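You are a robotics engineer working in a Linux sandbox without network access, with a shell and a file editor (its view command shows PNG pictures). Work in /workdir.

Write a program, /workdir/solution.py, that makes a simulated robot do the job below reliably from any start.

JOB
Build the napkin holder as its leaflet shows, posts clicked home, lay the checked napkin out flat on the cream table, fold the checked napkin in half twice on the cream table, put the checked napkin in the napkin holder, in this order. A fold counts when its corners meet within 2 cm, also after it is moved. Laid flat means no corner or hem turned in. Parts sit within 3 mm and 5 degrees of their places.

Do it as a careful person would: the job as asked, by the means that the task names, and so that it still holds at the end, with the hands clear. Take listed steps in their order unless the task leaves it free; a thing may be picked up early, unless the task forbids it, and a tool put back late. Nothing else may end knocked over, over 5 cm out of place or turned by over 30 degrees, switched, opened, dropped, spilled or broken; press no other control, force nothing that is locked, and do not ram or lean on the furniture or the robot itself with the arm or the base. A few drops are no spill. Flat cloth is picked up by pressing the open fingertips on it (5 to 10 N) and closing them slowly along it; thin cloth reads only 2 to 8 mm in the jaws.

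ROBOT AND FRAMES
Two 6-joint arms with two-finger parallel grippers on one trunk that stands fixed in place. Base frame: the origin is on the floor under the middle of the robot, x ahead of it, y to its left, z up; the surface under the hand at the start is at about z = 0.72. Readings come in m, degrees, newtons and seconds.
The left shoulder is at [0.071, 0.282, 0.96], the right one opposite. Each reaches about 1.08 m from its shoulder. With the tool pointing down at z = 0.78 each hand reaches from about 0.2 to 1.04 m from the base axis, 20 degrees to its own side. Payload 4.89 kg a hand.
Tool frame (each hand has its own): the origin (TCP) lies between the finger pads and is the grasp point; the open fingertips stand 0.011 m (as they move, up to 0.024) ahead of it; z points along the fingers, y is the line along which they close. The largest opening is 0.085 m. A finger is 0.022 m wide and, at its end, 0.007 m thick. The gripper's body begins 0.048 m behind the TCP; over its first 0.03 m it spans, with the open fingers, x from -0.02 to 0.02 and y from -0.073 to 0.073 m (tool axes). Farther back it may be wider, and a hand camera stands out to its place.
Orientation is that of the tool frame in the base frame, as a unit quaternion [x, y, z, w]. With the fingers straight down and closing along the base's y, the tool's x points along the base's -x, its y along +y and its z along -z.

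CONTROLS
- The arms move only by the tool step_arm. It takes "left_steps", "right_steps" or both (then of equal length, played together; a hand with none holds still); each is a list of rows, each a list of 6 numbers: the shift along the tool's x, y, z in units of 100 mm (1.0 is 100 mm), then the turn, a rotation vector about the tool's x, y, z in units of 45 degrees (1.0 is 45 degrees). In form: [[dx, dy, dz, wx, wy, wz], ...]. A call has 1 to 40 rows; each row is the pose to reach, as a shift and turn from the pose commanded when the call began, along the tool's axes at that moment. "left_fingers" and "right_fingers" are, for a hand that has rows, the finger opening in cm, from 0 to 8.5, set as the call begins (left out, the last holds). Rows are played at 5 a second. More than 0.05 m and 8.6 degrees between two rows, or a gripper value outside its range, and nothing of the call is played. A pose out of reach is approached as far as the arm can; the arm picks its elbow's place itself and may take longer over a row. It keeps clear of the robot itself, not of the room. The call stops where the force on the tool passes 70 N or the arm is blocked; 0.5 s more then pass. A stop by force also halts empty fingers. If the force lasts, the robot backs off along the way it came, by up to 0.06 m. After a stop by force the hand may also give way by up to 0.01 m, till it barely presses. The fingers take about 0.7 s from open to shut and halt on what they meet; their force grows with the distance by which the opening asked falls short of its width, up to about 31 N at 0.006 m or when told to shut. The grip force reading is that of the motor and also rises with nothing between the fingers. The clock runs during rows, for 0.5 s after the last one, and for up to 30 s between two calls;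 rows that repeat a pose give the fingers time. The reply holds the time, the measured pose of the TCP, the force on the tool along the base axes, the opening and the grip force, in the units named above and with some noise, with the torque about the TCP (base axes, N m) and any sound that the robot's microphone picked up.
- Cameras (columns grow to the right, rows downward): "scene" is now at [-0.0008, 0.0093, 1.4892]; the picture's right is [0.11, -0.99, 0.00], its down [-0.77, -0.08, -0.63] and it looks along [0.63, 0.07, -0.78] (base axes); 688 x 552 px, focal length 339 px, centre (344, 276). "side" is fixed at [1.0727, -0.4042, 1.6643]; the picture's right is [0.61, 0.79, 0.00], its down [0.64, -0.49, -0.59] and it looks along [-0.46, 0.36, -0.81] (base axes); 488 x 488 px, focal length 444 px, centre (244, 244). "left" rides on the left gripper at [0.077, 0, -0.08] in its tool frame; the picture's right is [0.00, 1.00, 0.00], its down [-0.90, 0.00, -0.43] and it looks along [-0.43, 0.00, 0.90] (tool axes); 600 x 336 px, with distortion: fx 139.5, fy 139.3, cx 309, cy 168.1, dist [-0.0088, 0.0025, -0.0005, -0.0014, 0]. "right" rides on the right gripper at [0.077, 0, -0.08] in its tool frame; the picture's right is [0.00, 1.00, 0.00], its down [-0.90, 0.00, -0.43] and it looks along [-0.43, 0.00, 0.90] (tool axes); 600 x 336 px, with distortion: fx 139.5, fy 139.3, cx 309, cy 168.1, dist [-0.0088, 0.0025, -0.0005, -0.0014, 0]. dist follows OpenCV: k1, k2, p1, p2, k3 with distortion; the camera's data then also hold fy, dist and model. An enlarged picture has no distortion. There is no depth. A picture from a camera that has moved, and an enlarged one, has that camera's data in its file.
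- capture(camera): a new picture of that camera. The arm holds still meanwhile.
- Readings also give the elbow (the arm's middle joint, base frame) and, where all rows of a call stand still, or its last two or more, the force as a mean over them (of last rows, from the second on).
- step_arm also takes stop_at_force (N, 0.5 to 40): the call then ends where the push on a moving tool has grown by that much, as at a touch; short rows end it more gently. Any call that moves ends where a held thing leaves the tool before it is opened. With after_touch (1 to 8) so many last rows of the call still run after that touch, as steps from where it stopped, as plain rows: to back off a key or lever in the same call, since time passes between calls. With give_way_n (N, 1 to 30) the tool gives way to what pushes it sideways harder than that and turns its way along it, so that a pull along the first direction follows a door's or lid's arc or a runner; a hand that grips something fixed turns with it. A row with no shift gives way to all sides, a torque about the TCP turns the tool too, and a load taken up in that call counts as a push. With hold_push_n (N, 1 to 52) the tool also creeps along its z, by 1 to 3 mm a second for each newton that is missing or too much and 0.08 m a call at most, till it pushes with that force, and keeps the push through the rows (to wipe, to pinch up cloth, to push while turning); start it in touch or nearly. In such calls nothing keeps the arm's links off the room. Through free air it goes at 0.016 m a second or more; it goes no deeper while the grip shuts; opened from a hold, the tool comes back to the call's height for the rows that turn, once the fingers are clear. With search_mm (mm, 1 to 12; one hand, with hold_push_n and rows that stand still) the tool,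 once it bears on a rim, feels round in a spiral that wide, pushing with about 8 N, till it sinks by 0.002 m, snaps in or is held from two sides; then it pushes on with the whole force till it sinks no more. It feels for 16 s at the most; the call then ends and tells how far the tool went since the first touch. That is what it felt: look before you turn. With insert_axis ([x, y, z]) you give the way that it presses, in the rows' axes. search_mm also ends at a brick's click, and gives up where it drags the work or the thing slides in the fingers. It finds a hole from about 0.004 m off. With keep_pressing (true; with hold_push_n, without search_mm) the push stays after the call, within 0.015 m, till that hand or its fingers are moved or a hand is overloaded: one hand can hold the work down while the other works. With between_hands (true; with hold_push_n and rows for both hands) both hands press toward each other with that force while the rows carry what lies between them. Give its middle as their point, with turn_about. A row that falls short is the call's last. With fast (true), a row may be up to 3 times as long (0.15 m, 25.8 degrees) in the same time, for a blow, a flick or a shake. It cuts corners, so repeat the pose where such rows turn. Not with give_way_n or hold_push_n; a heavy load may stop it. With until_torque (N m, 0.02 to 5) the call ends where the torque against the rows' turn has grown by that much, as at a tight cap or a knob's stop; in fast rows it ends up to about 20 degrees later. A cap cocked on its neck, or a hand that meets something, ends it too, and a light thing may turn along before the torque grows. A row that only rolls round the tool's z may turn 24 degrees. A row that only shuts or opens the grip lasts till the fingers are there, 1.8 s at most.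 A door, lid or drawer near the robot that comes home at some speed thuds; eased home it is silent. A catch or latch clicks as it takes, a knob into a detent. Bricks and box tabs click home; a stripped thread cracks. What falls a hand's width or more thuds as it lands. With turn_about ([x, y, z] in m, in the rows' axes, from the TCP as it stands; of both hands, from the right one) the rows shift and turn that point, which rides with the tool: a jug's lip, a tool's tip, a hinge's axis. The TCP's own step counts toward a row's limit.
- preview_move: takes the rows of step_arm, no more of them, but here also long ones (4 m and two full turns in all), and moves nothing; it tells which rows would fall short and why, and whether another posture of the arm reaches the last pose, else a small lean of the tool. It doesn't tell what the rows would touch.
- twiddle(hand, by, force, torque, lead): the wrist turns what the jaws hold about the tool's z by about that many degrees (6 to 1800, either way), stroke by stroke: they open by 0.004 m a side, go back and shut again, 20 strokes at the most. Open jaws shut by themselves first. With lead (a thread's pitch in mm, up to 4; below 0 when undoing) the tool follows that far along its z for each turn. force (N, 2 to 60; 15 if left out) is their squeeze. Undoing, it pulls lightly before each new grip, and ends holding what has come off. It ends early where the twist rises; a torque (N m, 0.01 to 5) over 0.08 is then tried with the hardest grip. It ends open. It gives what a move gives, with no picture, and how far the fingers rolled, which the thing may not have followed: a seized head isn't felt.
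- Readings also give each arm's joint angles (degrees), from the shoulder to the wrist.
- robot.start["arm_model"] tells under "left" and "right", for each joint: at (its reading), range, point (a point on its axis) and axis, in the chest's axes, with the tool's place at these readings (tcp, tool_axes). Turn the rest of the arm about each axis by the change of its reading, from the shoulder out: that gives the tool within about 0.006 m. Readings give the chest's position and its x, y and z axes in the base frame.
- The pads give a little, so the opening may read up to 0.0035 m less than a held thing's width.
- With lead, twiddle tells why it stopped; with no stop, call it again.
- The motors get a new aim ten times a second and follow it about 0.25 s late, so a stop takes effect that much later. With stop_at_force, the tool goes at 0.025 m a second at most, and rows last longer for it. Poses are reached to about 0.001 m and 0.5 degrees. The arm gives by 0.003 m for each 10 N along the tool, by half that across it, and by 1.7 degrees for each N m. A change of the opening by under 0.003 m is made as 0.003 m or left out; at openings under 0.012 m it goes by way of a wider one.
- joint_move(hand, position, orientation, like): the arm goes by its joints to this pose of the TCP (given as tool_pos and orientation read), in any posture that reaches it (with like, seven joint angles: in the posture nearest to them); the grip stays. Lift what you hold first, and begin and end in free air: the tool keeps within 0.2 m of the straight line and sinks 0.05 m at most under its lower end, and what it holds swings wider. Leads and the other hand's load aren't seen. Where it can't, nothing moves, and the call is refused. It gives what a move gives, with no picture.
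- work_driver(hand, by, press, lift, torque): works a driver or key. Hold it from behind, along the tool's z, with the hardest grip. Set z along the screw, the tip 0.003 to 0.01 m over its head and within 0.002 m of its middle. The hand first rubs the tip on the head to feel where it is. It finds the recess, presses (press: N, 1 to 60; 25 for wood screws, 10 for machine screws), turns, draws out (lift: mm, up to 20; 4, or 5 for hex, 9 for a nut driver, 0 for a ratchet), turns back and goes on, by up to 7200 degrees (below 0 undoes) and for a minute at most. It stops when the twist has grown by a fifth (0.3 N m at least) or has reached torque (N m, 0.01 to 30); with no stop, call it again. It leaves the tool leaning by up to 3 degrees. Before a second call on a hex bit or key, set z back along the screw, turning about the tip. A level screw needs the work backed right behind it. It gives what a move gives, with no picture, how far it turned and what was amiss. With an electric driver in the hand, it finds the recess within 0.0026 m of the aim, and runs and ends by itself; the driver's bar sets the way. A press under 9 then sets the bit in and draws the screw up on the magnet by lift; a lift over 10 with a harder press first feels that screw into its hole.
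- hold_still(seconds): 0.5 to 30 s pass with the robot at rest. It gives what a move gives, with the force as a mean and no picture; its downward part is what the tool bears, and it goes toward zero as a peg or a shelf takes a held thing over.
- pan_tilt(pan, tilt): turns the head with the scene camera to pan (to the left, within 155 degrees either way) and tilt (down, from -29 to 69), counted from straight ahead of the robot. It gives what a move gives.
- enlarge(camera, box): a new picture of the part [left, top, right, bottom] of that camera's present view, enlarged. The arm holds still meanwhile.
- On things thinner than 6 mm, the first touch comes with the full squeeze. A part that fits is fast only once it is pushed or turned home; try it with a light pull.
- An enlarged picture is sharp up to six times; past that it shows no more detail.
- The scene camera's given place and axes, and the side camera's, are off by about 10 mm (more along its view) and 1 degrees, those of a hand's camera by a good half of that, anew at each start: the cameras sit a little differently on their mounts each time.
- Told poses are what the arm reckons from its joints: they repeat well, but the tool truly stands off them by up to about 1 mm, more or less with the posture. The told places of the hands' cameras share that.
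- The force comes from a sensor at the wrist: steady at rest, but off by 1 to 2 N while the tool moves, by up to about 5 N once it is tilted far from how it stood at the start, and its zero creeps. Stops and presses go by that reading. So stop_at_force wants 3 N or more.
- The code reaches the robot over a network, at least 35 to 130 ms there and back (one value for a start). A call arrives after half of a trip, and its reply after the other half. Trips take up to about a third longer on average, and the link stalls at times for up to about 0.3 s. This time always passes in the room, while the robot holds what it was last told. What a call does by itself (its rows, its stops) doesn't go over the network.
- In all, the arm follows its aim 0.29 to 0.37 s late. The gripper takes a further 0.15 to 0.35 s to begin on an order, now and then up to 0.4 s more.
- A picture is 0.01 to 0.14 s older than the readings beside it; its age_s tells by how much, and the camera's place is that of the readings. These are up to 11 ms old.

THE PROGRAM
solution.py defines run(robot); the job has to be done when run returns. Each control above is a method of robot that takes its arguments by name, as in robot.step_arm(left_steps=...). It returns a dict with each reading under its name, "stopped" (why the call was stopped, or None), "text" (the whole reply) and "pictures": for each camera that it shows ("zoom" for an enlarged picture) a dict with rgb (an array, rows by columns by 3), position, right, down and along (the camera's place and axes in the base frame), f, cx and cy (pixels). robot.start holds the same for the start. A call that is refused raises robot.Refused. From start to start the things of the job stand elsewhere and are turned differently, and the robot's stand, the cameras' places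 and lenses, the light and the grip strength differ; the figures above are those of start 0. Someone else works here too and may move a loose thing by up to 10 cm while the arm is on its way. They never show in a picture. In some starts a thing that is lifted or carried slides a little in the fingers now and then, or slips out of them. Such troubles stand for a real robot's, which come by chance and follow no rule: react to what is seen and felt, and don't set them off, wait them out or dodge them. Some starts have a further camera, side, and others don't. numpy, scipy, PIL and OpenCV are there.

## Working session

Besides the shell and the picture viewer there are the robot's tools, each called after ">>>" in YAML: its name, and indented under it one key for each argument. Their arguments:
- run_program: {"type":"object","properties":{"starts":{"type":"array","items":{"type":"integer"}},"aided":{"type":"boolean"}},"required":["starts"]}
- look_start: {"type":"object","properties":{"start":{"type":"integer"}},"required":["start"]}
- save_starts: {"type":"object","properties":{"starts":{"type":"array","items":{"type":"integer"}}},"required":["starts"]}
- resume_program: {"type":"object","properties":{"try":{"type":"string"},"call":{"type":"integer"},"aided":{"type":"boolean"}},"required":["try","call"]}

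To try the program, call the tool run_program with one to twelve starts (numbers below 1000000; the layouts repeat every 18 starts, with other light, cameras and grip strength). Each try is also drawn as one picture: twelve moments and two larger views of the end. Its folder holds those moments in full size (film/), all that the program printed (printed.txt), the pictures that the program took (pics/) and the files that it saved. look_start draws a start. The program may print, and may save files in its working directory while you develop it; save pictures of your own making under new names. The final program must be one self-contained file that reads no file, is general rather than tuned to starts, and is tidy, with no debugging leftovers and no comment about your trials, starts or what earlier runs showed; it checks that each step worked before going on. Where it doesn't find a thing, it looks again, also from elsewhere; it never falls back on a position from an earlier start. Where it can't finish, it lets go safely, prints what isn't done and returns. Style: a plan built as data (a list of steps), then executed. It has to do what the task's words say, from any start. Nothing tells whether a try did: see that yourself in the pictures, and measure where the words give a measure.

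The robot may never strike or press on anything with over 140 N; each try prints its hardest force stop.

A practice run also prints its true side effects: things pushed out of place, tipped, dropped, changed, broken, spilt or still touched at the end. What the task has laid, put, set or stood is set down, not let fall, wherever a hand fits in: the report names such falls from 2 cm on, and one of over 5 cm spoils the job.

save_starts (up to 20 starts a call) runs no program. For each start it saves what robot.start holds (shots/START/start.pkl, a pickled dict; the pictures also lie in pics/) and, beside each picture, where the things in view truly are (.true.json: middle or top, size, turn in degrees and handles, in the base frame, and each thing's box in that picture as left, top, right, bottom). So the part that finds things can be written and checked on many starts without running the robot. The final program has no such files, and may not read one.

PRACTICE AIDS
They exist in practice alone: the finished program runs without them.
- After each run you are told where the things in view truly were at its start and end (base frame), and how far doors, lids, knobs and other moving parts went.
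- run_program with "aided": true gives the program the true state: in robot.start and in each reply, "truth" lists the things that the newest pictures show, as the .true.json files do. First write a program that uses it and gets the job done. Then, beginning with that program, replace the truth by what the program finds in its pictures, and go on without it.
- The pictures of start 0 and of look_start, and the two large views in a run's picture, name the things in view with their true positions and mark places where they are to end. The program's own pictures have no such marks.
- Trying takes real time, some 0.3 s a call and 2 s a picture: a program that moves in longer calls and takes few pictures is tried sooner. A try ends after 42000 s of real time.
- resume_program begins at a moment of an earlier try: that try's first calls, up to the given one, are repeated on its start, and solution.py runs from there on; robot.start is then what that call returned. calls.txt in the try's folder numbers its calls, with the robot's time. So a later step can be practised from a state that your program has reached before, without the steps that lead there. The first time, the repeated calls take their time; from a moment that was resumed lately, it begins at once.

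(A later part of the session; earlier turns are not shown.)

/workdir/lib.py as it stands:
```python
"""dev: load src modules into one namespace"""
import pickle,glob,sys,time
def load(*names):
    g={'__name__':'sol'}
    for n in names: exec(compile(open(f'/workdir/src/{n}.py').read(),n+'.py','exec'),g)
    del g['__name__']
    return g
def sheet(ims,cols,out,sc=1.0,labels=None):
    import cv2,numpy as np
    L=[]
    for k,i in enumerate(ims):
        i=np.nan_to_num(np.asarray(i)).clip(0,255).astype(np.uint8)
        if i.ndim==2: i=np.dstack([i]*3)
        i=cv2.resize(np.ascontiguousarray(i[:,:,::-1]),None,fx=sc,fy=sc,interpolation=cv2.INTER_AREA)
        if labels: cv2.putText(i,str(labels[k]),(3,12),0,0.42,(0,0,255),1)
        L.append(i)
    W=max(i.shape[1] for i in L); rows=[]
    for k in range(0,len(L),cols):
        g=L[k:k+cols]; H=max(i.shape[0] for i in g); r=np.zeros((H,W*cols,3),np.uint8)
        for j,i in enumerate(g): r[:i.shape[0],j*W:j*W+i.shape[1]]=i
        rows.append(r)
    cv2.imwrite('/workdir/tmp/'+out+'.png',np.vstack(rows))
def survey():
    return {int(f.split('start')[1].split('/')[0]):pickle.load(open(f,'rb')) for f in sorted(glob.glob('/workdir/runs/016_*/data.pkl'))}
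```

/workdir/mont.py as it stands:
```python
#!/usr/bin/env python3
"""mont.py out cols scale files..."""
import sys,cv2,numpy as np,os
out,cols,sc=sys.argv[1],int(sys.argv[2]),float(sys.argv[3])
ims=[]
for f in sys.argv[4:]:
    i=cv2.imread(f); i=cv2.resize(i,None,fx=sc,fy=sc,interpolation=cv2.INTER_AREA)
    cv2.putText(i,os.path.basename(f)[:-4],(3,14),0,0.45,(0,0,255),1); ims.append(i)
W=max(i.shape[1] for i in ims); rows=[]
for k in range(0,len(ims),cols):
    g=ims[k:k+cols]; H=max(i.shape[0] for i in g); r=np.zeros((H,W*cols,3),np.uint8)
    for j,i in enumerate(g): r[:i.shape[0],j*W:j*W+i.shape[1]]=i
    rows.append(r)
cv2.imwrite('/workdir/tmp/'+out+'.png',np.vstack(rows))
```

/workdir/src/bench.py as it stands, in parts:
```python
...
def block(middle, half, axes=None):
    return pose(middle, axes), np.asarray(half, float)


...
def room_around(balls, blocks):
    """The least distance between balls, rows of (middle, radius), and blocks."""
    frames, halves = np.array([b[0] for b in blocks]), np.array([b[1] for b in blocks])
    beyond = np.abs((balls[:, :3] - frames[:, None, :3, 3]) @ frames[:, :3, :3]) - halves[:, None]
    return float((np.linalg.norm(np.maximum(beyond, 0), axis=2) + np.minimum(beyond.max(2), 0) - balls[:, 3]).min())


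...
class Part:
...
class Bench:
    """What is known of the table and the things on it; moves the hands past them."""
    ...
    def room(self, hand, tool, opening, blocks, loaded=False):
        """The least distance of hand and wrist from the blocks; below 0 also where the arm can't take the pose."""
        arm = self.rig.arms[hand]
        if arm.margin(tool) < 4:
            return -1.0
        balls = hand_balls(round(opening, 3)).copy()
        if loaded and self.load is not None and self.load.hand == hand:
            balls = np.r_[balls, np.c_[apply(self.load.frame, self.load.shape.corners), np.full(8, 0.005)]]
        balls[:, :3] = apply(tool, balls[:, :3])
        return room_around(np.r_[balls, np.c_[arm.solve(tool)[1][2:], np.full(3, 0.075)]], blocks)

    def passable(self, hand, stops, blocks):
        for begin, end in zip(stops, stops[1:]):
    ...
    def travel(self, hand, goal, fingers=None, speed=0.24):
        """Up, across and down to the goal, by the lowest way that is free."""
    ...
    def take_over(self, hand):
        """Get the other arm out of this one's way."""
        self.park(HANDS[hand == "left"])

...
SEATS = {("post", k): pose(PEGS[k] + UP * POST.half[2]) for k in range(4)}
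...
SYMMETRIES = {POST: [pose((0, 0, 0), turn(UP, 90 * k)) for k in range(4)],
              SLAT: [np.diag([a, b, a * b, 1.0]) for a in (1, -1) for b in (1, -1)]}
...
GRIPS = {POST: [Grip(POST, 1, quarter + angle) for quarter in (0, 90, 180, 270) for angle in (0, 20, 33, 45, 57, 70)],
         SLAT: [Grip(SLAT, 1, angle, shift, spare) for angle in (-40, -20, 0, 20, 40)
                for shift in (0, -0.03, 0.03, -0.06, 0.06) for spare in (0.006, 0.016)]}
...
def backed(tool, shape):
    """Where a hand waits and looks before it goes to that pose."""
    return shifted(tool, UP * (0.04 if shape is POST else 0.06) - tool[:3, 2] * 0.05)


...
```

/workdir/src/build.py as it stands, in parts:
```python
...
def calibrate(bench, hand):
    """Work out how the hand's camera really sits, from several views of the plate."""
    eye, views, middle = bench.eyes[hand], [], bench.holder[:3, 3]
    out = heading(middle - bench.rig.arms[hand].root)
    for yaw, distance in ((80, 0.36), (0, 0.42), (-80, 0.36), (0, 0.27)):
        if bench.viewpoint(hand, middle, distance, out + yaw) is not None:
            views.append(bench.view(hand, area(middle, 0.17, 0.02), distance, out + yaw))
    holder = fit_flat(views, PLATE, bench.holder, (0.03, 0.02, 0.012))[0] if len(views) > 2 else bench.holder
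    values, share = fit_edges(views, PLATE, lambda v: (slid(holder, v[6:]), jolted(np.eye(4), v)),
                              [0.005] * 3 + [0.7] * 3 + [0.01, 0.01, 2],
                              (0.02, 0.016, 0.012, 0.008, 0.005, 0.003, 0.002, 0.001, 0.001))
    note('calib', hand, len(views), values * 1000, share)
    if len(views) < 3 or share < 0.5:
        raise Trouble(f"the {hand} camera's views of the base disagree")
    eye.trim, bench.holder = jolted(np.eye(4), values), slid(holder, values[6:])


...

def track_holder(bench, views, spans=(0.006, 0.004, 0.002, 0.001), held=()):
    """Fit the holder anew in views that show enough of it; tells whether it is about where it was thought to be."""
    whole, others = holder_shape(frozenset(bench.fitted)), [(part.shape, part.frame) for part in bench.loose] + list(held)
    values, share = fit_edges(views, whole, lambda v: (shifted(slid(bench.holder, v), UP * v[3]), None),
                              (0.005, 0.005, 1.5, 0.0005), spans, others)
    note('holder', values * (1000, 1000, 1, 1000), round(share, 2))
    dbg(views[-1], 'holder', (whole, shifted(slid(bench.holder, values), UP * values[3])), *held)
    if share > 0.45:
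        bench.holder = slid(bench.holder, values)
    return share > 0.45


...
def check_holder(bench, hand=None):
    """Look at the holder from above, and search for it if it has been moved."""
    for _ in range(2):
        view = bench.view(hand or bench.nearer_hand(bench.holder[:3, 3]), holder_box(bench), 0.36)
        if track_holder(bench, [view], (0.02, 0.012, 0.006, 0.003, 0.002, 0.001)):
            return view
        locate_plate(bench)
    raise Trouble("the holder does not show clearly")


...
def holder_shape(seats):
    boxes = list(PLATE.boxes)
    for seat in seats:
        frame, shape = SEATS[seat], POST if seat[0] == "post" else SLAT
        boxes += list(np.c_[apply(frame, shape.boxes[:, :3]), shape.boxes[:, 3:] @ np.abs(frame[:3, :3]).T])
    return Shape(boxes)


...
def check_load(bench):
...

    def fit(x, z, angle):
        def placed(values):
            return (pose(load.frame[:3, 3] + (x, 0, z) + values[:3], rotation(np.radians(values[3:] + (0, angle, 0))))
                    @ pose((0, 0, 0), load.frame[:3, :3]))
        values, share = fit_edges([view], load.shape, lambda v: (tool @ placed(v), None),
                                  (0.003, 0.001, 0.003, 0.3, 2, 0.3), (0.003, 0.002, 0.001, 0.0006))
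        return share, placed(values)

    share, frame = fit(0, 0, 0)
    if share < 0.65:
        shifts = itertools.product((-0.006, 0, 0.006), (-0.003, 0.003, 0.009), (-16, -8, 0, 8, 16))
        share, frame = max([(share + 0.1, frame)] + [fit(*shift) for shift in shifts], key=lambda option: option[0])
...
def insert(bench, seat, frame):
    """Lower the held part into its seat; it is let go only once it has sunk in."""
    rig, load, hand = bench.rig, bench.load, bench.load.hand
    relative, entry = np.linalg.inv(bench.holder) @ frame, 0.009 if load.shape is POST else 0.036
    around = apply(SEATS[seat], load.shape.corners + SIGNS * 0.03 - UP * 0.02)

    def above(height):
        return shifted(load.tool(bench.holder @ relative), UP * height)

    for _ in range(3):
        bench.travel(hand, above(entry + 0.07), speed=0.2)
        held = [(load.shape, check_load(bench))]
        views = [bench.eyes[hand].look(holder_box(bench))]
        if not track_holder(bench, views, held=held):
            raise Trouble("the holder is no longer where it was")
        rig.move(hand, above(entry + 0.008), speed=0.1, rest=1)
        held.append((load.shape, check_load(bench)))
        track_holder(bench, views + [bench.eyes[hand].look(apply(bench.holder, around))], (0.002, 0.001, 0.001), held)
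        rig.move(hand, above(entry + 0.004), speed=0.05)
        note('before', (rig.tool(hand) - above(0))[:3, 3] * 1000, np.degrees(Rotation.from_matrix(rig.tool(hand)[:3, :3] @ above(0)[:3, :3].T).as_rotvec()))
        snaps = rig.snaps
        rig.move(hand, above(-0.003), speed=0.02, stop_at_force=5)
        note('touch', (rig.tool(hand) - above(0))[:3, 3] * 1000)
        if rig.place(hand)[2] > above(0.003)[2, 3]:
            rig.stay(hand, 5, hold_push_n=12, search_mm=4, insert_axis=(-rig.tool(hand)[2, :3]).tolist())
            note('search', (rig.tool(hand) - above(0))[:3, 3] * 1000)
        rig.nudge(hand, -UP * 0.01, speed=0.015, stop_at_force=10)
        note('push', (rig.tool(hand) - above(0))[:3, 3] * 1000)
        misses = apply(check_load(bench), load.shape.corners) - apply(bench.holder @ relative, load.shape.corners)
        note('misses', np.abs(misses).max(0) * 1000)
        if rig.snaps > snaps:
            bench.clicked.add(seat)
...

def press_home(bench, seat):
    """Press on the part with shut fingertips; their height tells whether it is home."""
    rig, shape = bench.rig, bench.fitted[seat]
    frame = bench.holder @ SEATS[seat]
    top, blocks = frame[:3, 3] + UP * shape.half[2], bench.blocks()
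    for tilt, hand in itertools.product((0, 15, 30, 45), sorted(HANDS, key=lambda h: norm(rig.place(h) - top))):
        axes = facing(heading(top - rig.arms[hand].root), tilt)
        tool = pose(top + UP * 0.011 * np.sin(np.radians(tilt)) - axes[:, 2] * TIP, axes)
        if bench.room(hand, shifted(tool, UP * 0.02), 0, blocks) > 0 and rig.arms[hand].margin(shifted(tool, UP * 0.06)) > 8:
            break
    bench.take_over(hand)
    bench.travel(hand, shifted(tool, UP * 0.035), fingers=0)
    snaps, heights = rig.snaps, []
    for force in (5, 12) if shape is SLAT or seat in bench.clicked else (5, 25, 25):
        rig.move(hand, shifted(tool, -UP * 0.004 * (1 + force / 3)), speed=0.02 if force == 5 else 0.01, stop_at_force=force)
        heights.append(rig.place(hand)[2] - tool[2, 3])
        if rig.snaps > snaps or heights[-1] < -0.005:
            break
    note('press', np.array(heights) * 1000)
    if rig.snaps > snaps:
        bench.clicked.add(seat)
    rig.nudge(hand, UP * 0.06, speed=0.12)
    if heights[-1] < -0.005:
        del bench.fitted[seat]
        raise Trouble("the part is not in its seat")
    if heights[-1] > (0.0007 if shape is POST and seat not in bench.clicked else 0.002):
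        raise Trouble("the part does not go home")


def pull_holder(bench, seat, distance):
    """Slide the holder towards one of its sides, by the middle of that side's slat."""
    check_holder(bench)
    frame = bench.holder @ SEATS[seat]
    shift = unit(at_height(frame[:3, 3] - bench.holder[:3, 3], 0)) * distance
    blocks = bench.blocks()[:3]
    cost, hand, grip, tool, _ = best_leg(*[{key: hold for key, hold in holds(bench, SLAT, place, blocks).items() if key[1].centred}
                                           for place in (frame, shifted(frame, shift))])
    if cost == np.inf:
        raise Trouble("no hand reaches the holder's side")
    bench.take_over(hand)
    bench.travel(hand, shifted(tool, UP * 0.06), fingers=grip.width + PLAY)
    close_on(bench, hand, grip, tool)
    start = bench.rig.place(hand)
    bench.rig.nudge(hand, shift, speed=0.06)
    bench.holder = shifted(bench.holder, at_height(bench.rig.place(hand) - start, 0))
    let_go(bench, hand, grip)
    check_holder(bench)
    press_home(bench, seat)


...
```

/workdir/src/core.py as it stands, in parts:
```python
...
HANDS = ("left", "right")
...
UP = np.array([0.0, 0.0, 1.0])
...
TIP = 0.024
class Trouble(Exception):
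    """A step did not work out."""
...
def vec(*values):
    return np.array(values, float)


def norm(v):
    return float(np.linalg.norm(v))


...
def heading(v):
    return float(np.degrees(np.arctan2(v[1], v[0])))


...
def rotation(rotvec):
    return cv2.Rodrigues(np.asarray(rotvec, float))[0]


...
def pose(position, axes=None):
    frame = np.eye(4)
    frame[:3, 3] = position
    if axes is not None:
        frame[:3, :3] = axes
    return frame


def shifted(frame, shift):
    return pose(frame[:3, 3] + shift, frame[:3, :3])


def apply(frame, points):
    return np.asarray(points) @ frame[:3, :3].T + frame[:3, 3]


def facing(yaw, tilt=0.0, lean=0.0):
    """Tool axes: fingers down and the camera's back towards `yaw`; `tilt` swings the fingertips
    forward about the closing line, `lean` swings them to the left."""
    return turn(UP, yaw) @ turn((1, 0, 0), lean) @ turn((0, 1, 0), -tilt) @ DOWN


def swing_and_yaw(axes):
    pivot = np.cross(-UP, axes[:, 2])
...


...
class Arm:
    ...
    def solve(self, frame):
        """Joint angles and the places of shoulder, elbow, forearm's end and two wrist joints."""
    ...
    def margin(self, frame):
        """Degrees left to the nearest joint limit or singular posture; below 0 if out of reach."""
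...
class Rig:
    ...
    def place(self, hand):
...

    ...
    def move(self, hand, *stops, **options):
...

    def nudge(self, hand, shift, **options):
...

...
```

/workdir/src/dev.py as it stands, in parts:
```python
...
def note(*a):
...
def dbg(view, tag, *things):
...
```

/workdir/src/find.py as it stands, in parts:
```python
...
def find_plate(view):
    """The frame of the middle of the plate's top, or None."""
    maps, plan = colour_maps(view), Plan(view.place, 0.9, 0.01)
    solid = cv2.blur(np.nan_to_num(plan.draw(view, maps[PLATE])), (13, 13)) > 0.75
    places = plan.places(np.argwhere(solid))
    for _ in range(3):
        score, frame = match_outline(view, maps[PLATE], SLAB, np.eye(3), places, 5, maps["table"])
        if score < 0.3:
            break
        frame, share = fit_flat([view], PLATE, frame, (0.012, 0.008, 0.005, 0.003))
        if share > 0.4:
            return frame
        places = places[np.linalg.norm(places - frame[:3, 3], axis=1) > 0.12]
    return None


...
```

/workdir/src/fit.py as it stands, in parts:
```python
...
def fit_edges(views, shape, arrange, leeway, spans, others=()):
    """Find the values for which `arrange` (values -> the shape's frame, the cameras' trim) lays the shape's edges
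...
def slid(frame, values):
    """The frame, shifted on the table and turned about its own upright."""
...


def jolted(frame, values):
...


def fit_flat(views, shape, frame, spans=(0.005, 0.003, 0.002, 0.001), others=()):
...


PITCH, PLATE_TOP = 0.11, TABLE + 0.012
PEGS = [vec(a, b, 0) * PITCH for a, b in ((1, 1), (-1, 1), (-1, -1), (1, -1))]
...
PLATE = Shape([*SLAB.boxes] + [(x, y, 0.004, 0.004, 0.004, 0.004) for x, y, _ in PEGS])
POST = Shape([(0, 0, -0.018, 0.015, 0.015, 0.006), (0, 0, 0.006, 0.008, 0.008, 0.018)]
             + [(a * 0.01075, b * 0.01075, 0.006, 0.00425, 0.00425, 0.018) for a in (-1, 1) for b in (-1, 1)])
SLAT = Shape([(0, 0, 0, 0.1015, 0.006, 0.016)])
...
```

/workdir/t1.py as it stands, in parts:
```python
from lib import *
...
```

View /workdir/tmp/a.png

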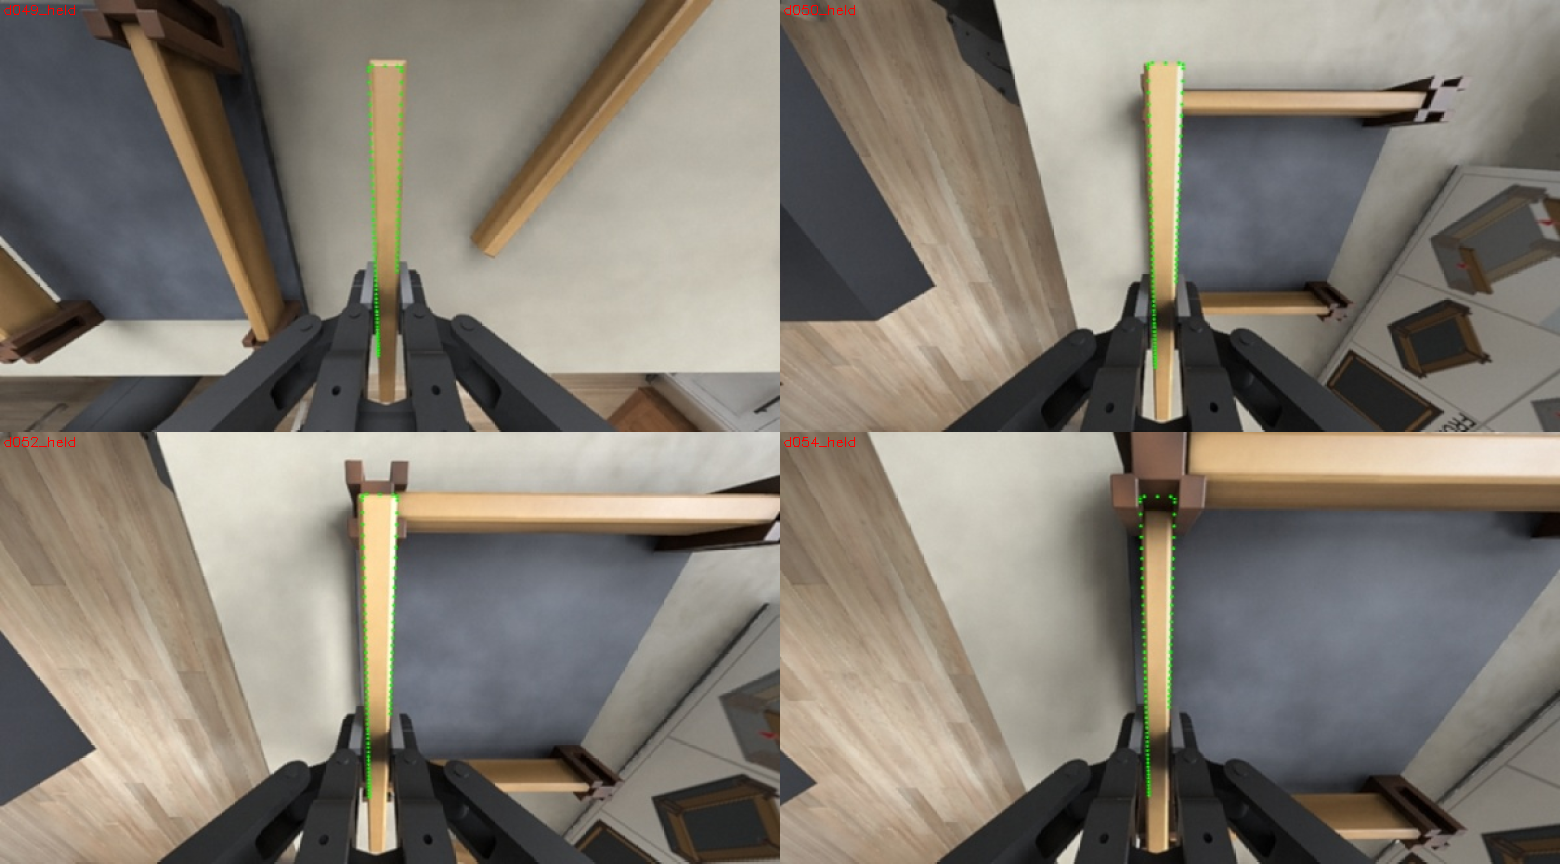

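```bash
cd /workdir && grep -n ">>" runs/018_start13/log.txt | head -30 | cut -c1-260; grep -n ">> leg\|>> stock\|>> calib\|>> table" -A0 runs/018_start7/log.txt | cut -c1-260; sed -n 195,200p runs/018_start7/log.txt | cut -c1-600; cat t5.py
```

```text
14:   >> calib left 4 [  -0.3211    4.5706    0.2661   75.881   389.7889  183.9705    2.9926    1.2695 -725.7338] 0.5245080590248108
24:   >> calib right 4 [   1.2893    0.9308   -3.3374 -511.0734 -624.5761 -354.4658    1.3406   -2.6098 -393.5237] 0.5359295606613159
28:   >> table [[ 0.6368 -0.8532  0.72  ]
34:   >> holder [-0.5459 -0.0202  0.0743 -0.0089] 0.57
35:   >> pic 1 holder
38:   >> pic 2 stock
41:   >> pic 3 stock
42:   >> stock 1 [[0.692, 0.09, 0.736], [0.739, 0.075, 0.736], [0.919, -0.133, 0.736], [0.93, -0.21, 0.736], [0.677, -0.136, 0.735], [0.744, -0.276, 0.735], [0.756, -0.134, 0.744], [0.75, -0.332, 0.735]]
43:   >> leg ('post', 0) 1.7 True left [(20, 6), (20, 0)]
47:   >> sight [0.86, 0.87, 0.62]
48:   >> pic 4 pick
49:   >> pick left 2.9 1.1
55:   >> held [-0.6847 -0.2343 -0.4381] [-0.0399 -0.2592  0.0319] 0.7
56:   >> pic 5 held
59:   >> held [ 0.2291 -0.0962  0.1518] [-0.0805 -0.0966  0.0678] 0.78
60:   >> pic 6 held
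62:   >> holder [ 1.6462 -1.2985 -0.2624 -0.0687] 0.42
63:   >> pic 7 holder
64:   >> TROUBLE the holder is no longer where it was
72:   >> holder [0.1589 0.54   0.005  0.1181] 0.58
73:   >> pic 8 holder
76:   >> pic 9 stock
79:   >> pic 10 stock
80:   >> stock 1 [[0.692, 0.09, 0.736], [0.739, 0.075, 0.736], [0.919, -0.134, 0.736], [0.93, -0.21, 0.736], [0.677, -0.136, 0.735], [0.744, -0.276, 0.735], [0.755, -0.135, 0.744], [0.75, -0.332, 0.735]]
81:   >> leg ('post', 0) 1.7 True left [(20, 6), (20, 0)]
85:   >> sight [0.88, 0.89, 0.63]
86:   >> pic 11 pick
87:   >> pick left 2.6 2.4
93:   >> held [-0.4922 -0.1552 -0.0945] [-0.0098 -0.4642  0.0071] 0.7
94:   >> pic 12 held
14:   >> calib left 4 [   2.2414    4.0647  -13.731  -459.3613  377.8744   21.9157    6.2505   -0.1789   14.4738] 0.96005779504776
--
24:   >> calib right 4 [  -1.8149    2.4326    9.1043 -420.3054 -471.809  -156.2634    5.1901    3.4375 -110.2158] 0.9336256384849548
--
28:   >> table [[ 0.1783  0.5604  0.72  ]
--
39:   >> stock 0 [[0.281, -0.111, 0.736], [0.233, -0.117, 0.736], [0.428, -0.274, 0.736], [0.463, -0.316, 0.736], [0.25, -0.27, 0.735], [0.278, -0.338, 0.735], [0.346, -0.466, 0.735], [0.451, -0.395, 0.735]]
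40:   >> leg ('post', 0) 1.6 True right [(45, 80), (45, 180)]
--
84:   >> leg ('post', 3) 1.6 True right [(45, 57), (45, -90)]
--
130:   >> leg ('post', 1) 2.9 False right [(33, 11), (33, 90)]
--
151:   >> leg ('post', 1) 1.6 True right [(45, 90), (45, -1)]
--
197:   >> leg ('post', 2) 3.2 False left [(0, -64), (0, 180)]
--
209:   >> stock 0 [[0.28, -0.11, 0.736], [0.233, -0.116, 0.736], [0.431, -0.274, 0.736], [0.462, -0.315, 0.736], [0.25, -0.269, 0.735]]
210:   >> leg ('post', 2) 3.2 False left [(0, -65), (0, 180)]
--
222:   >> stock 0 [[0.281, -0.111, 0.736], [0.233, -0.117, 0.736], [0.431, -0.274, 0.736], [0.463, -0.315, 0.736], [0.25, -0.27, 0.735]]
223:   >> leg ('post', 2) 3.2 False left [(0, -65), (0, 180)]
   >> press [0.1 0.1]
#113 t=190.0 real=201 step_arm {'right_steps': 3} | r [0.3293, 0.0044, 0.8639] F[-0.2, 0.4, -0.9] o=0.0 g=16.5 
   >> leg ('post', 2) 3.2 False left [(0, -64), (0, 180)]
#114 t=195.8 real=207 step_arm {'right_steps': 17} | r [0.3338, -0.7499, 1.0817] F[0.0, 0.4, 0.5] o=0.0 g=15.2 
#115 t=201.0 real=211 step_arm {'left_steps': 22, 'left_fingers': 8.5} | l [0.2503, -0.252, 0.8407] F[-0.2, 0.5, 0.2] o=0.0851 g=0.2 left hand out of reach, approached as far as the arm can: row 22 (row 22: the arm would meet the other arm; short by 0.018 m and 1.0 degrees)
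   >> TROUBLE the left hand did not get there: None
from t1 import *
TR=pickle.load(open('tmp/trims.pkl','rb'))
class R: pass
for s,d in D.items():
    r=R(); r.start=d['start']; b=Bench(r)
    B=np.array([t for t in d['things'] if t['name']=='napkin holder'][0]['centre'])
    b.holder=pose(at_height(B,PLATE_TOP)); v=View(d['data'][0]['pic']); v.white=table_white(v); b.table=find_table(v,b.holder)
    x=[x for x in d['data'] if x['tag']=='parts'][0]; w=View(x['pic'],TR[s,'right'],v.white)
    b.loose=[Part(POST,f) for f,q in find_parts(w,POST,b.supports(B,.6,.004),4)]+[Part(SLAT,pose(t['centre'],turn(UP,t['yaw']))) for t in d['things'] if t['name']=='oak slat']
    b.back=max(apply(f,sh.corners)[:,0].max() for sh,f in b.things())+.02
    print(s,B[:2])
    for seat in [('post',0),('post',3),('post',1),('post',2),('slat',0),('slat',2),('slat',3),('slat',1)]:
        t0=time.time(); sh=POST if seat[0]=='post' else SLAT
        ps=[p for p in b.loose if p.shape is sh]
        if sh is SLAT: ps=sorted(ps,key=lambda p:p.place[0])[:1]
        o=[(route(b,p,b.holder@SEATS[seat]),p) for p in ps]; (c,leg,fin),p=min(o,key=lambda o:o[0][0])
        desc=lambda T:(round(np.degrees(np.arccos(-T[2,2]))),round(swing_and_yaw(T[:3,:3])[1]))
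        print('  ',seat,[round(float(x[0][0]),1) for x in o],fin,c<np.inf and (leg[1],desc(leg[3]),desc(leg[4])),round(time.time()-t0,1))
        b.loose.remove(p); b.fitted[seat]=sh
```

```bash
cd /workdir && ./mont.py a 2 1.3 runs/018_start13/d001_holder.jpg runs/018_start13/d007_holder.jpg runs/018_start7/d001_holder.jpg runs/018_start13/d002_stock.jpg; python3 - <<'E'
import json,glob
for s in range(18):
    f=glob.glob(f'/workdir/shots/{s}/pics/*scene*.true.json')[0]
    d=json.load(open(f)); d=d if isinstance(d,list) else d.get('things',d)
    print(s,[(t['name'][:8],t.get('size'),t.get('centre') or t.get('top')) for t in d if t['name'] in('napkin holder','checked napkin')])
E
```

```text
0 [('checked ', None, [0.646, 0.419, 0.742]), ('napkin h', [0.204, 0.204], [0.671, 0.046, 0.732]), ('napkin h', [0.254, 0.254, 0.021], [0.671, 0.046, 0.73])]
1 [('checked ', None, [0.812, 0.461, 0.741]), ('napkin h', [0.204, 0.204], [0.79, 0.045, 0.732]), ('napkin h', [0.254, 0.254, 0.021], [0.79, 0.045, 0.73])]
2 [('checked ', None, [0.893, 0.466, 0.739]), ('napkin h', [0.204, 0.204], [0.84, 0.045, 0.732]), ('napkin h', [0.254, 0.254, 0.021], [0.84, 0.045, 0.73])]
3 [('checked ', None, [0.726, 0.487, 0.744]), ('napkin h', [0.204, 0.204], [0.69, 0.045, 0.732]), ('napkin h', [0.254, 0.254, 0.021], [0.69, 0.045, 0.73])]
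4 [('checked ', None, [0.578, 0.047, 0.739]), ('napkin h', [0.204, 0.204], [0.59, -0.355, 0.732]), ('napkin h', [0.254, 0.254, 0.021], [0.59, -0.355, 0.73])]
5 [('checked ', None, [0.696, 0.369, 0.741]), ('napkin h', [0.204, 0.204], [0.74, -0.005, 0.732]), ('napkin h', [0.254, 0.254, 0.021], [0.74, -0.005, 0.73])]
6 [('checked ', None, [0.677, 0.296, 0.739]), ('napkin h', [0.204, 0.204], [0.64, -0.105, 0.732]), ('napkin h', [0.254, 0.254, 0.021], [0.64, -0.105, 0.73])]
7 [('checked ', None, [0.447, 0.315, 0.741]), ('napkin h', [0.204, 0.204], [0.44, -0.105, 0.732]), ('napkin h', [0.254, 0.254, 0.021], [0.44, -0.105, 0.73])]
8 [('checked ', None, [0.7, 0.368, 0.74]), ('napkin h', [0.204, 0.204], [0.69, -0.055, 0.732]), ('napkin h', [0.254, 0.254, 0.021], [0.69, -0.055, 0.73])]
9 [('checked ', None, [0.484, 0.549, 0.739]), ('napkin h', [0.204, 0.204], [0.49, 0.145, 0.732]), ('napkin h', [0.254, 0.254, 0.021], [0.49, 0.145, 0.73])]
10 [('checked ', None, [0.83, 0.104, 0.741]), ('napkin h', [0.204, 0.204], [0.84, -0.305, 0.732])]
11 [('checked ', None, [0.856, 0.144, 0.743]), ('napkin h', [0.204, 0.204], [0.84, -0.205, 0.732])]
12 [('checked ', None, [0.781, 0.406, 0.74]), ('napkin h', [0.204, 0.204], [0.79, 0.045, 0.732]), ('napkin h', [0.254, 0.254, 0.021], [0.79, 0.045, 0.73])]
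13 [('checked ', None, [0.894, 0.387, 0.741]), ('napkin h', [0.204, 0.204], [0.89, 0.045, 0.732])]
14 [('checked ', None, [0.57, -0.096, 0.745]), ('napkin h', [0.204, 0.204], [0.59, -0.455, 0.732])]
15 [('checked ', None, [0.839, 0.286, 0.74]), ('napkin h', [0.204, 0.204], [0.84, -0.055, 0.732]), ('napkin h', [0.254, 0.254, 0.021], [0.84, -0.055, 0.73])]
16 [('checked ', None, [0.569, 0.338, 0.741]), ('napkin h', [0.204, 0.204], [0.54, -0.005, 0.732]), ('napkin h', [0.254, 0.254, 0.021], [0.54, -0.005, 0.73])]
17 [('checked ', None, [0.707, 0.383, 0.74]), ('napkin h', [0.204, 0.204], [0.74, -0.005, 0.732]), ('napkin h', [0.254, 0.254, 0.021], [0.74, -0.005, 0.73])]
```

View /workdir/tmp/a.png

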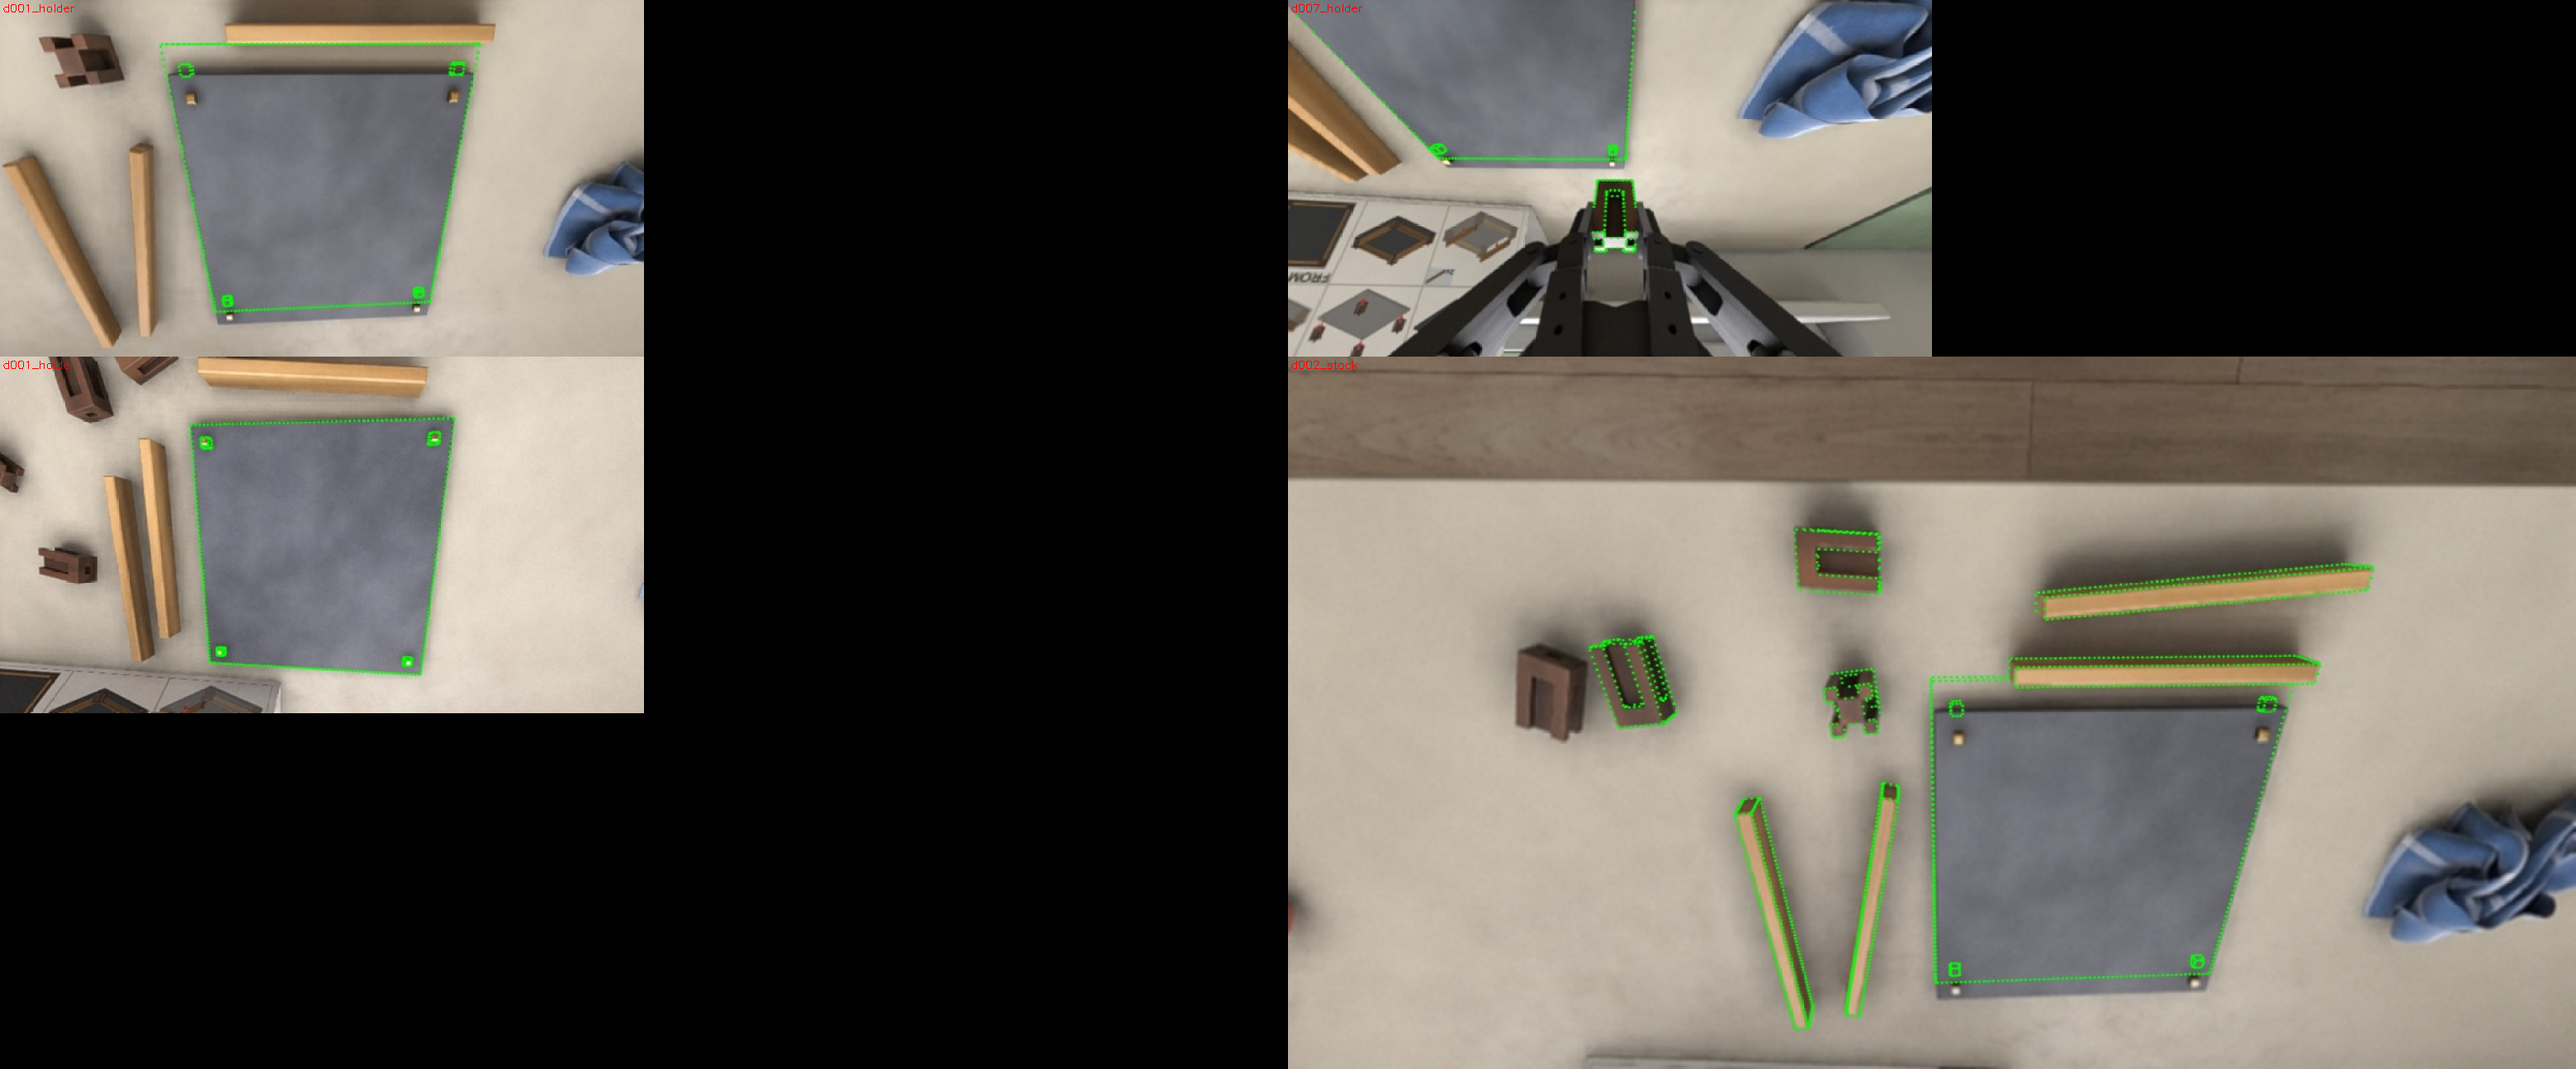

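```bash
cd /workdir && cat > t7.py <<'E'
from lib import *
globals().update(load('core','eye','fit','find','bench'))
class R: pass
r=R(); r.start=pickle.load(open('shots/7/start.pkl','rb')); b=Bench(r)
v,things=pickle.load(open('runs/018_start7/'+sorted(f.split('/')[-1] for f in glob.glob('runs/018_start7/*stock.pkl'))[-1],'rb'))
b.holder=things[0][1]; b.fitted={('post',k):POST for k in (0,1,3)}
b.loose=[Part(POST if len(bx)>1 else SLAT,f) for bx,f in things[4:]]
part=b.loose[-1]; print(part.frame.round(2), [p.place.round(3) for p in b.loose])
blocks=b.blocks(skip=part); arm=b.rig.arms['right']
print(arm.limits, arm.root, arm.side)
for sym,grip in itertools.product(SYMMETRIES[POST],GRIPS[POST]):
    tool=part.frame@sym@grip.frame
    if abs(tool[2,1])>.3 or tool[2,2]>-.5: continue
    s=arm.solve(tool)
    print(round(np.degrees(np.arccos(-tool[2,2]))),round(swing_and_yaw(tool[:3,:3])[1]),round(arm.margin(shifted(tool,UP*.1))),round(arm.margin(tool)),round(arm.margin(backed(tool,POST))),round(b.room('right',tool,.041,blocks),3),s and s[0].round())
E
python3 t7.py
```

```text
[[-0.   -0.9  -0.43  0.25]
 [ 0.   -0.43  0.9  -0.27]
 [-1.    0.    0.    0.74]
 [ 0.    0.    0.    1.  ]] [array([ 0.281, -0.111,  0.736]), array([ 0.233, -0.117,  0.736]), array([ 0.431, -0.274,  0.736]), array([ 0.463, -0.315,  0.736]), array([ 0.25 , -0.27 ,  0.735])]
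[[-170.  170.]
 [ -95.  112.]
 [   2.  164.]
 [ -66.  273.]
 [-170.  170.]
 [-175.  175.]] [ 0.06   -0.4201  0.96  ] 0.13400551892510634
57 115 11 11 8 -0.022 [ -37.   24.  153.  123.   67. -164.]
45 115 12 6 13 0.005 [ -33.   14.  158.  132.   68. -157.]
33 115 10 2 10 -1.0 [ -27.    6.  162.  142.   71. -147.]
20 115 8 -1 7 -1.0 [ -17.    3.  165.  155.   75. -134.]
0 115 7 -2 6 -1.0 [   5.    9.  166.  175.   90. -111.]
20 115 10 3 10 -1.0 [ 27.  16. 161. 176. 110. -88.]
33 115 13 9 15 -0.062 [ 39.  20. 155. 167. 122. -74.]
45 115 17 14 20 -0.068 [ 47.  25. 150. 155. 131. -61.]
57 115 21 20 25 -0.069 [ 53.  31. 144. 139. 138. -47.]
57 -65 21 20 25 -0.069 [ 53.  31. 144. 139. 138. 133.]
45 -65 17 14 20 -0.068 [ 47.  25. 150. 155. 131. 119.]
33 -65 13 9 15 -0.062 [ 39.  20. 155. 167. 122. 106.]
20 -65 10 3 10 -1.0 [ 27.  16. 161. 176. 110.  92.]
0 -65 7 -2 6 -1.0 [  5.   9. 166. 175.  90.  69.]
20 -65 8 -1 7 -1.0 [-17.   3. 165. 155.  75.  46.]
33 -65 10 2 10 -1.0 [-27.   6. 162. 142.  71.  33.]
45 -65 12 6 13 0.005 [-33.  14. 158. 132.  68.  23.]
57 -65 15 11 17 0.004 [-37.  24. 153. 123.  67.  16.]
```

```bash
cd /workdir && python3 - <<'E'
import re
def sub(f,a,b):
    s=open(f).read(); assert s.count(a)==1,(f,a,s.count(a)); open(f,'w').write(s.replace(a,b))
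sub('src/fit.py','''PITCH, PLATE_TOP =''','''def best_around(fit, frame, step):
    """The best result of `fit`, which gives a share last; starts around the frame are tried till one matches well."""
    results = []
    for x, y in sorted(itertools.product((0, 1, -1), repeat=2), key=norm):
        results.append(fit(shifted(frame, vec(x, y, 0) * step)))
        if results[-1][-1] > 0.8:
            break
    return max(results, key=lambda result: result[-1])


PITCH, PLATE_TOP =''')
sub('src/find.py','''        frame, share = fit_flat([view], PLATE, frame, (0.012, 0.008, 0.005, 0.003))
''','''        frame, share = best_around(lambda guess: fit_flat([view], PLATE, guess, (0.012, 0.008, 0.005, 0.003)), frame, 0.02)
''')
sub('src/build.py','''    holder = fit_flat(views, PLATE, bench.holder, (0.03, 0.02, 0.012))[0] if len(views) > 2 else bench.holder
    values, share = fit_edges(views, PLATE, lambda v: (slid(holder, v[6:]), jolted(np.eye(4), v)),
                              [0.005] * 3 + [0.7] * 3 + [0.01, 0.01, 2],
                              (0.02, 0.016, 0.012, 0.008, 0.005, 0.003, 0.002, 0.001, 0.001))
    note('calib', hand, len(views), values * 1000, share)
    if len(views) < 3 or share < 0.5:
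        raise Trouble(f"the {hand} camera's views of the base disagree")
    eye.trim, bench.holder = jolted(np.eye(4), values), slid(holder, values[6:])
''','''    if len(views) < 3:
        raise Trouble(f"the {hand} camera can't get near the base")

    def fit(guess):
        values, share = fit_edges(views, PLATE, lambda v: (slid(guess, v[6:]), jolted(np.eye(4), v)),
                                  [0.005] * 3 + [0.7] * 3 + [0.01, 0.01, 2],
                                  (0.02, 0.016, 0.012, 0.008, 0.005, 0.003, 0.002, 0.001, 0.001))
        note('calib', hand, len(views), values * 1000, share)
        return jolted(np.eye(4), values), slid(guess, values[6:]), share

    trim, holder, share = best_around(fit, bench.holder, 0.018)
    if share < 0.65:
        raise Trouble(f"the {hand} camera's views of the base disagree")
    eye.trim, bench.holder = trim, holder
''')
sub('src/build.py','''def track_holder(bench, views, spans=(0.006, 0.004, 0.002, 0.001), held=()):
    """Fit the holder anew in views that show enough of it; tells whether it is about where it was thought to be."""
    whole, others = holder_shape(frozenset(bench.fitted)), [(part.shape, part.frame) for part in bench.loose] + list(held)
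    values, share = fit_edges(views, whole, lambda v: (shifted(slid(bench.holder, v), UP * v[3]), None),
                              (0.005, 0.005, 1.5, 0.0005), spans, others)
    note('holder', values * (1000, 1000, 1, 1000), round(share, 2))
    dbg(views[-1], 'holder', (whole, shifted(slid(bench.holder, values), UP * values[3])), *held)
    if share > 0.45:
        bench.holder = slid(bench.holder, values)
    return share > 0.45
''','''def track_holder(bench, views, span=0.006, held=()):
    """Fit the holder anew in views that show enough of it; tells whether it is about where it was thought to be."""
    whole, others = holder_shape(frozenset(bench.fitted)), [(part.shape, part.frame) for part in bench.loose] + list(held)

    def fit(guess):
        values, share = fit_edges(views, whole, lambda v: (shifted(slid(guess, v), UP * v[3]), None),
                                  (0.005, 0.005, 1.5, 0.0005), np.geomspace(span, 0.001, 5), others)
        return slid(guess, values), share

    holder, share = best_around(fit, bench.holder, span) if span > 0.01 else fit(bench.holder)
    note('holder', (holder - bench.holder)[:2, 3] * 1000, round(heading(holder[:3, 0]), 1), round(share, 2))
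    dbg(views[-1], 'holder', (whole, holder), *held)
    if share > 0.55:
        bench.holder = holder
    return share > 0.55
''')
sub('src/build.py','[view], (0.02, 0.012, 0.006, 0.003, 0.002, 0.001)):','[view], 0.02):')
sub('src/build.py','(0.002, 0.001, 0.001), held)','0.002, held)')
sub('src/bench.py','''        balls[:, :3] = apply(tool, balls[:, :3])
        return room_around(np.r_[balls, np.c_[arm.solve(tool)[1][2:], np.full(3, 0.075)]], blocks)
''','''        balls[:, :3] = apply(tool, balls[:, :3])
        other_arm = block(arm.root * (1, -1, 1) + (0.09, 0, 0.24), (0.13, 0.14, 0.35))
        return room_around(np.r_[balls, np.c_[arm.solve(tool)[1][2:], np.full(3, 0.075)]], blocks + [other_arm])
''')
sub('src/build.py','''    def fit(x, z, angle):
        def placed(values):
            return (pose(load.frame[:3, 3] + (x, 0, z) + values[:3], rotation(np.radians(values[3:] + (0, angle, 0))))
                    @ pose((0, 0, 0), load.frame[:3, :3]))
        values, share = fit_edges([view], load.shape, lambda v: (tool @ placed(v), None),
                                  (0.003, 0.001, 0.003, 0.3, 2, 0.3), (0.003, 0.002, 0.001, 0.0006))
        return share, placed(values)

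    share, frame = fit(0, 0, 0)
    if share < 0.65:
''','''    # A slat is seen along its length, which tells no more than its place across the fingers.
    leeway = (0.003, 0.001, 0.003, 0.3, 2, 0.3) if load.shape is POST else (1e-5, 0.001, 1e-5, 0.01, 0.01, 0.3)

    def fit(x, z, angle):
        def placed(values):
            return (pose(load.frame[:3, 3] + (x, 0, z) + values[:3], rotation(np.radians(values[3:] + (0, angle, 0))))
                    @ pose((0, 0, 0), load.frame[:3, :3]))
        values, share = fit_edges([view], load.shape, lambda v: (tool @ placed(v), None), leeway,
                                  (0.003, 0.002, 0.001, 0.0006))
        return share, placed(values)

    share, frame = fit(0, 0, 0)
    if share < 0.65 and load.shape is POST:
''')
sub('src/build.py','''    for _ in range(3):
        bench.travel(hand, above(entry + 0.07), speed=0.2)''','''    for _ in range(3 if load.shape is POST else 1):
        bench.travel(hand, above(entry + 0.07), speed=0.2)''')
sub('src/build.py','if rig.place(hand)[2] > above(0.003)[2, 3]:','if rig.place(hand)[2] > above(0.55 * entry if load.shape is POST else 0.01)[2, 3]:')
s=open('src/build.py').read()
a=s.index('def press_home'); b=s.index('def pull_holder')
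s=s[:a]+'''def press(bench, top, forces):
    """Press on a place with shut fingertips, force by force till something clicks; tells how much too high it is."""
    rig, blocks = bench.rig, bench.blocks()
    for tilt, hand in itertools.product((0, 15, 30, 45), sorted(HANDS, key=lambda h: norm(rig.place(h) - top))):
        axes = facing(heading(top - rig.arms[hand].root), tilt)
        tool = pose(top + UP * 0.011 * np.sin(np.radians(tilt)) - axes[:, 2] * TIP, axes)
        if bench.room(hand, shifted(tool, UP * 0.02), 0, blocks) > 0 and rig.arms[hand].margin(shifted(tool, UP * 0.06)) > 8:
            break
    else:
        raise Trouble("no hand reaches the part")
    bench.take_over(hand)
    bench.travel(hand, shifted(tool, UP * 0.035), fingers=0)
    snaps = rig.snaps
    for force in forces:
        rig.move(hand, shifted(tool, -UP * 0.004 * (1 + force / 3)), speed=0.02 if force == 5 else 0.01, stop_at_force=force)
        height = rig.place(hand)[2] - tool[2, 3]
        note('press', round(height * 1000, 1))
        if rig.snaps > snaps or height < 0.0007:
            break
    rig.nudge(hand, UP * 0.04, speed=0.12)
    return height


def press_home(bench, seat):
    """Press a post till it clicks, or a slat at both ends; the fingertips' height tells whether it is home."""
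    shape, snaps = bench.fitted[seat], bench.rig.snaps
    for x in (0,) if shape is POST else (0.065, -0.065):
        height = press(bench, apply(bench.holder @ SEATS[seat], vec(x, 0, shape.half[2])), (5, 25, 25) if shape is POST else (5, 15))
        if bench.rig.snaps > snaps:
            bench.clicked.add(seat)
        if height < -0.005:
            del bench.fitted[seat]
            raise Trouble("the part is not in its seat")
    if height > (0.0007 if shape is POST and seat not in bench.clicked else 0.002):
        raise Trouble("the part does not go home")


'''+s[b:]
open('src/build.py','w').write(s)
E
grep -n "press \[" runs/018_start*/log.txt | cut -c1-80
```

```text
runs/018_start0/log.txt:85:   >> press [0.4 0.4]
runs/018_start0/log.txt:132:   >> press [0. 0.]
runs/018_start0/log.txt:178:   >> press [0.1 0.1]
runs/018_start0/log.txt:244:   >> press [-0.2 -0.2]
runs/018_start0/log.txt:288:   >> press [-0.1 -0.1]
runs/018_start0/log.txt:332:   >> press [0. 0.]
runs/018_start0/log.txt:376:   >> press [0. 0.]
runs/018_start0/log.txt:422:   >> press [-0.1 -0.1]
runs/018_start14/log.txt:84:   >> press [0.3 0.3]
runs/018_start14/log.txt:130:   >> press [0.3 0.3]
runs/018_start14/log.txt:196:   >> press [0. 0.]
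runs/018_start14/log.txt:242:   >> press [1.3 0.1]
runs/018_start14/log.txt:286:   >> press [0. 0.]
runs/018_start14/log.txt:330:   >> press [-0.1 -0.1]
runs/018_start14/log.txt:376:   >> press [13. 13.]
runs/018_start14/log.txt:390:   >> press [12.3 12.3]
runs/018_start14/log.txt:404:   >> press [12.8 12.8]
runs/018_start7/log.txt:82:   >> press [0. 0.]
runs/018_start7/log.txt:128:   >> press [0.2 0.2]
runs/018_start7/log.txt:195:   >> press [0.1 0.1]
```

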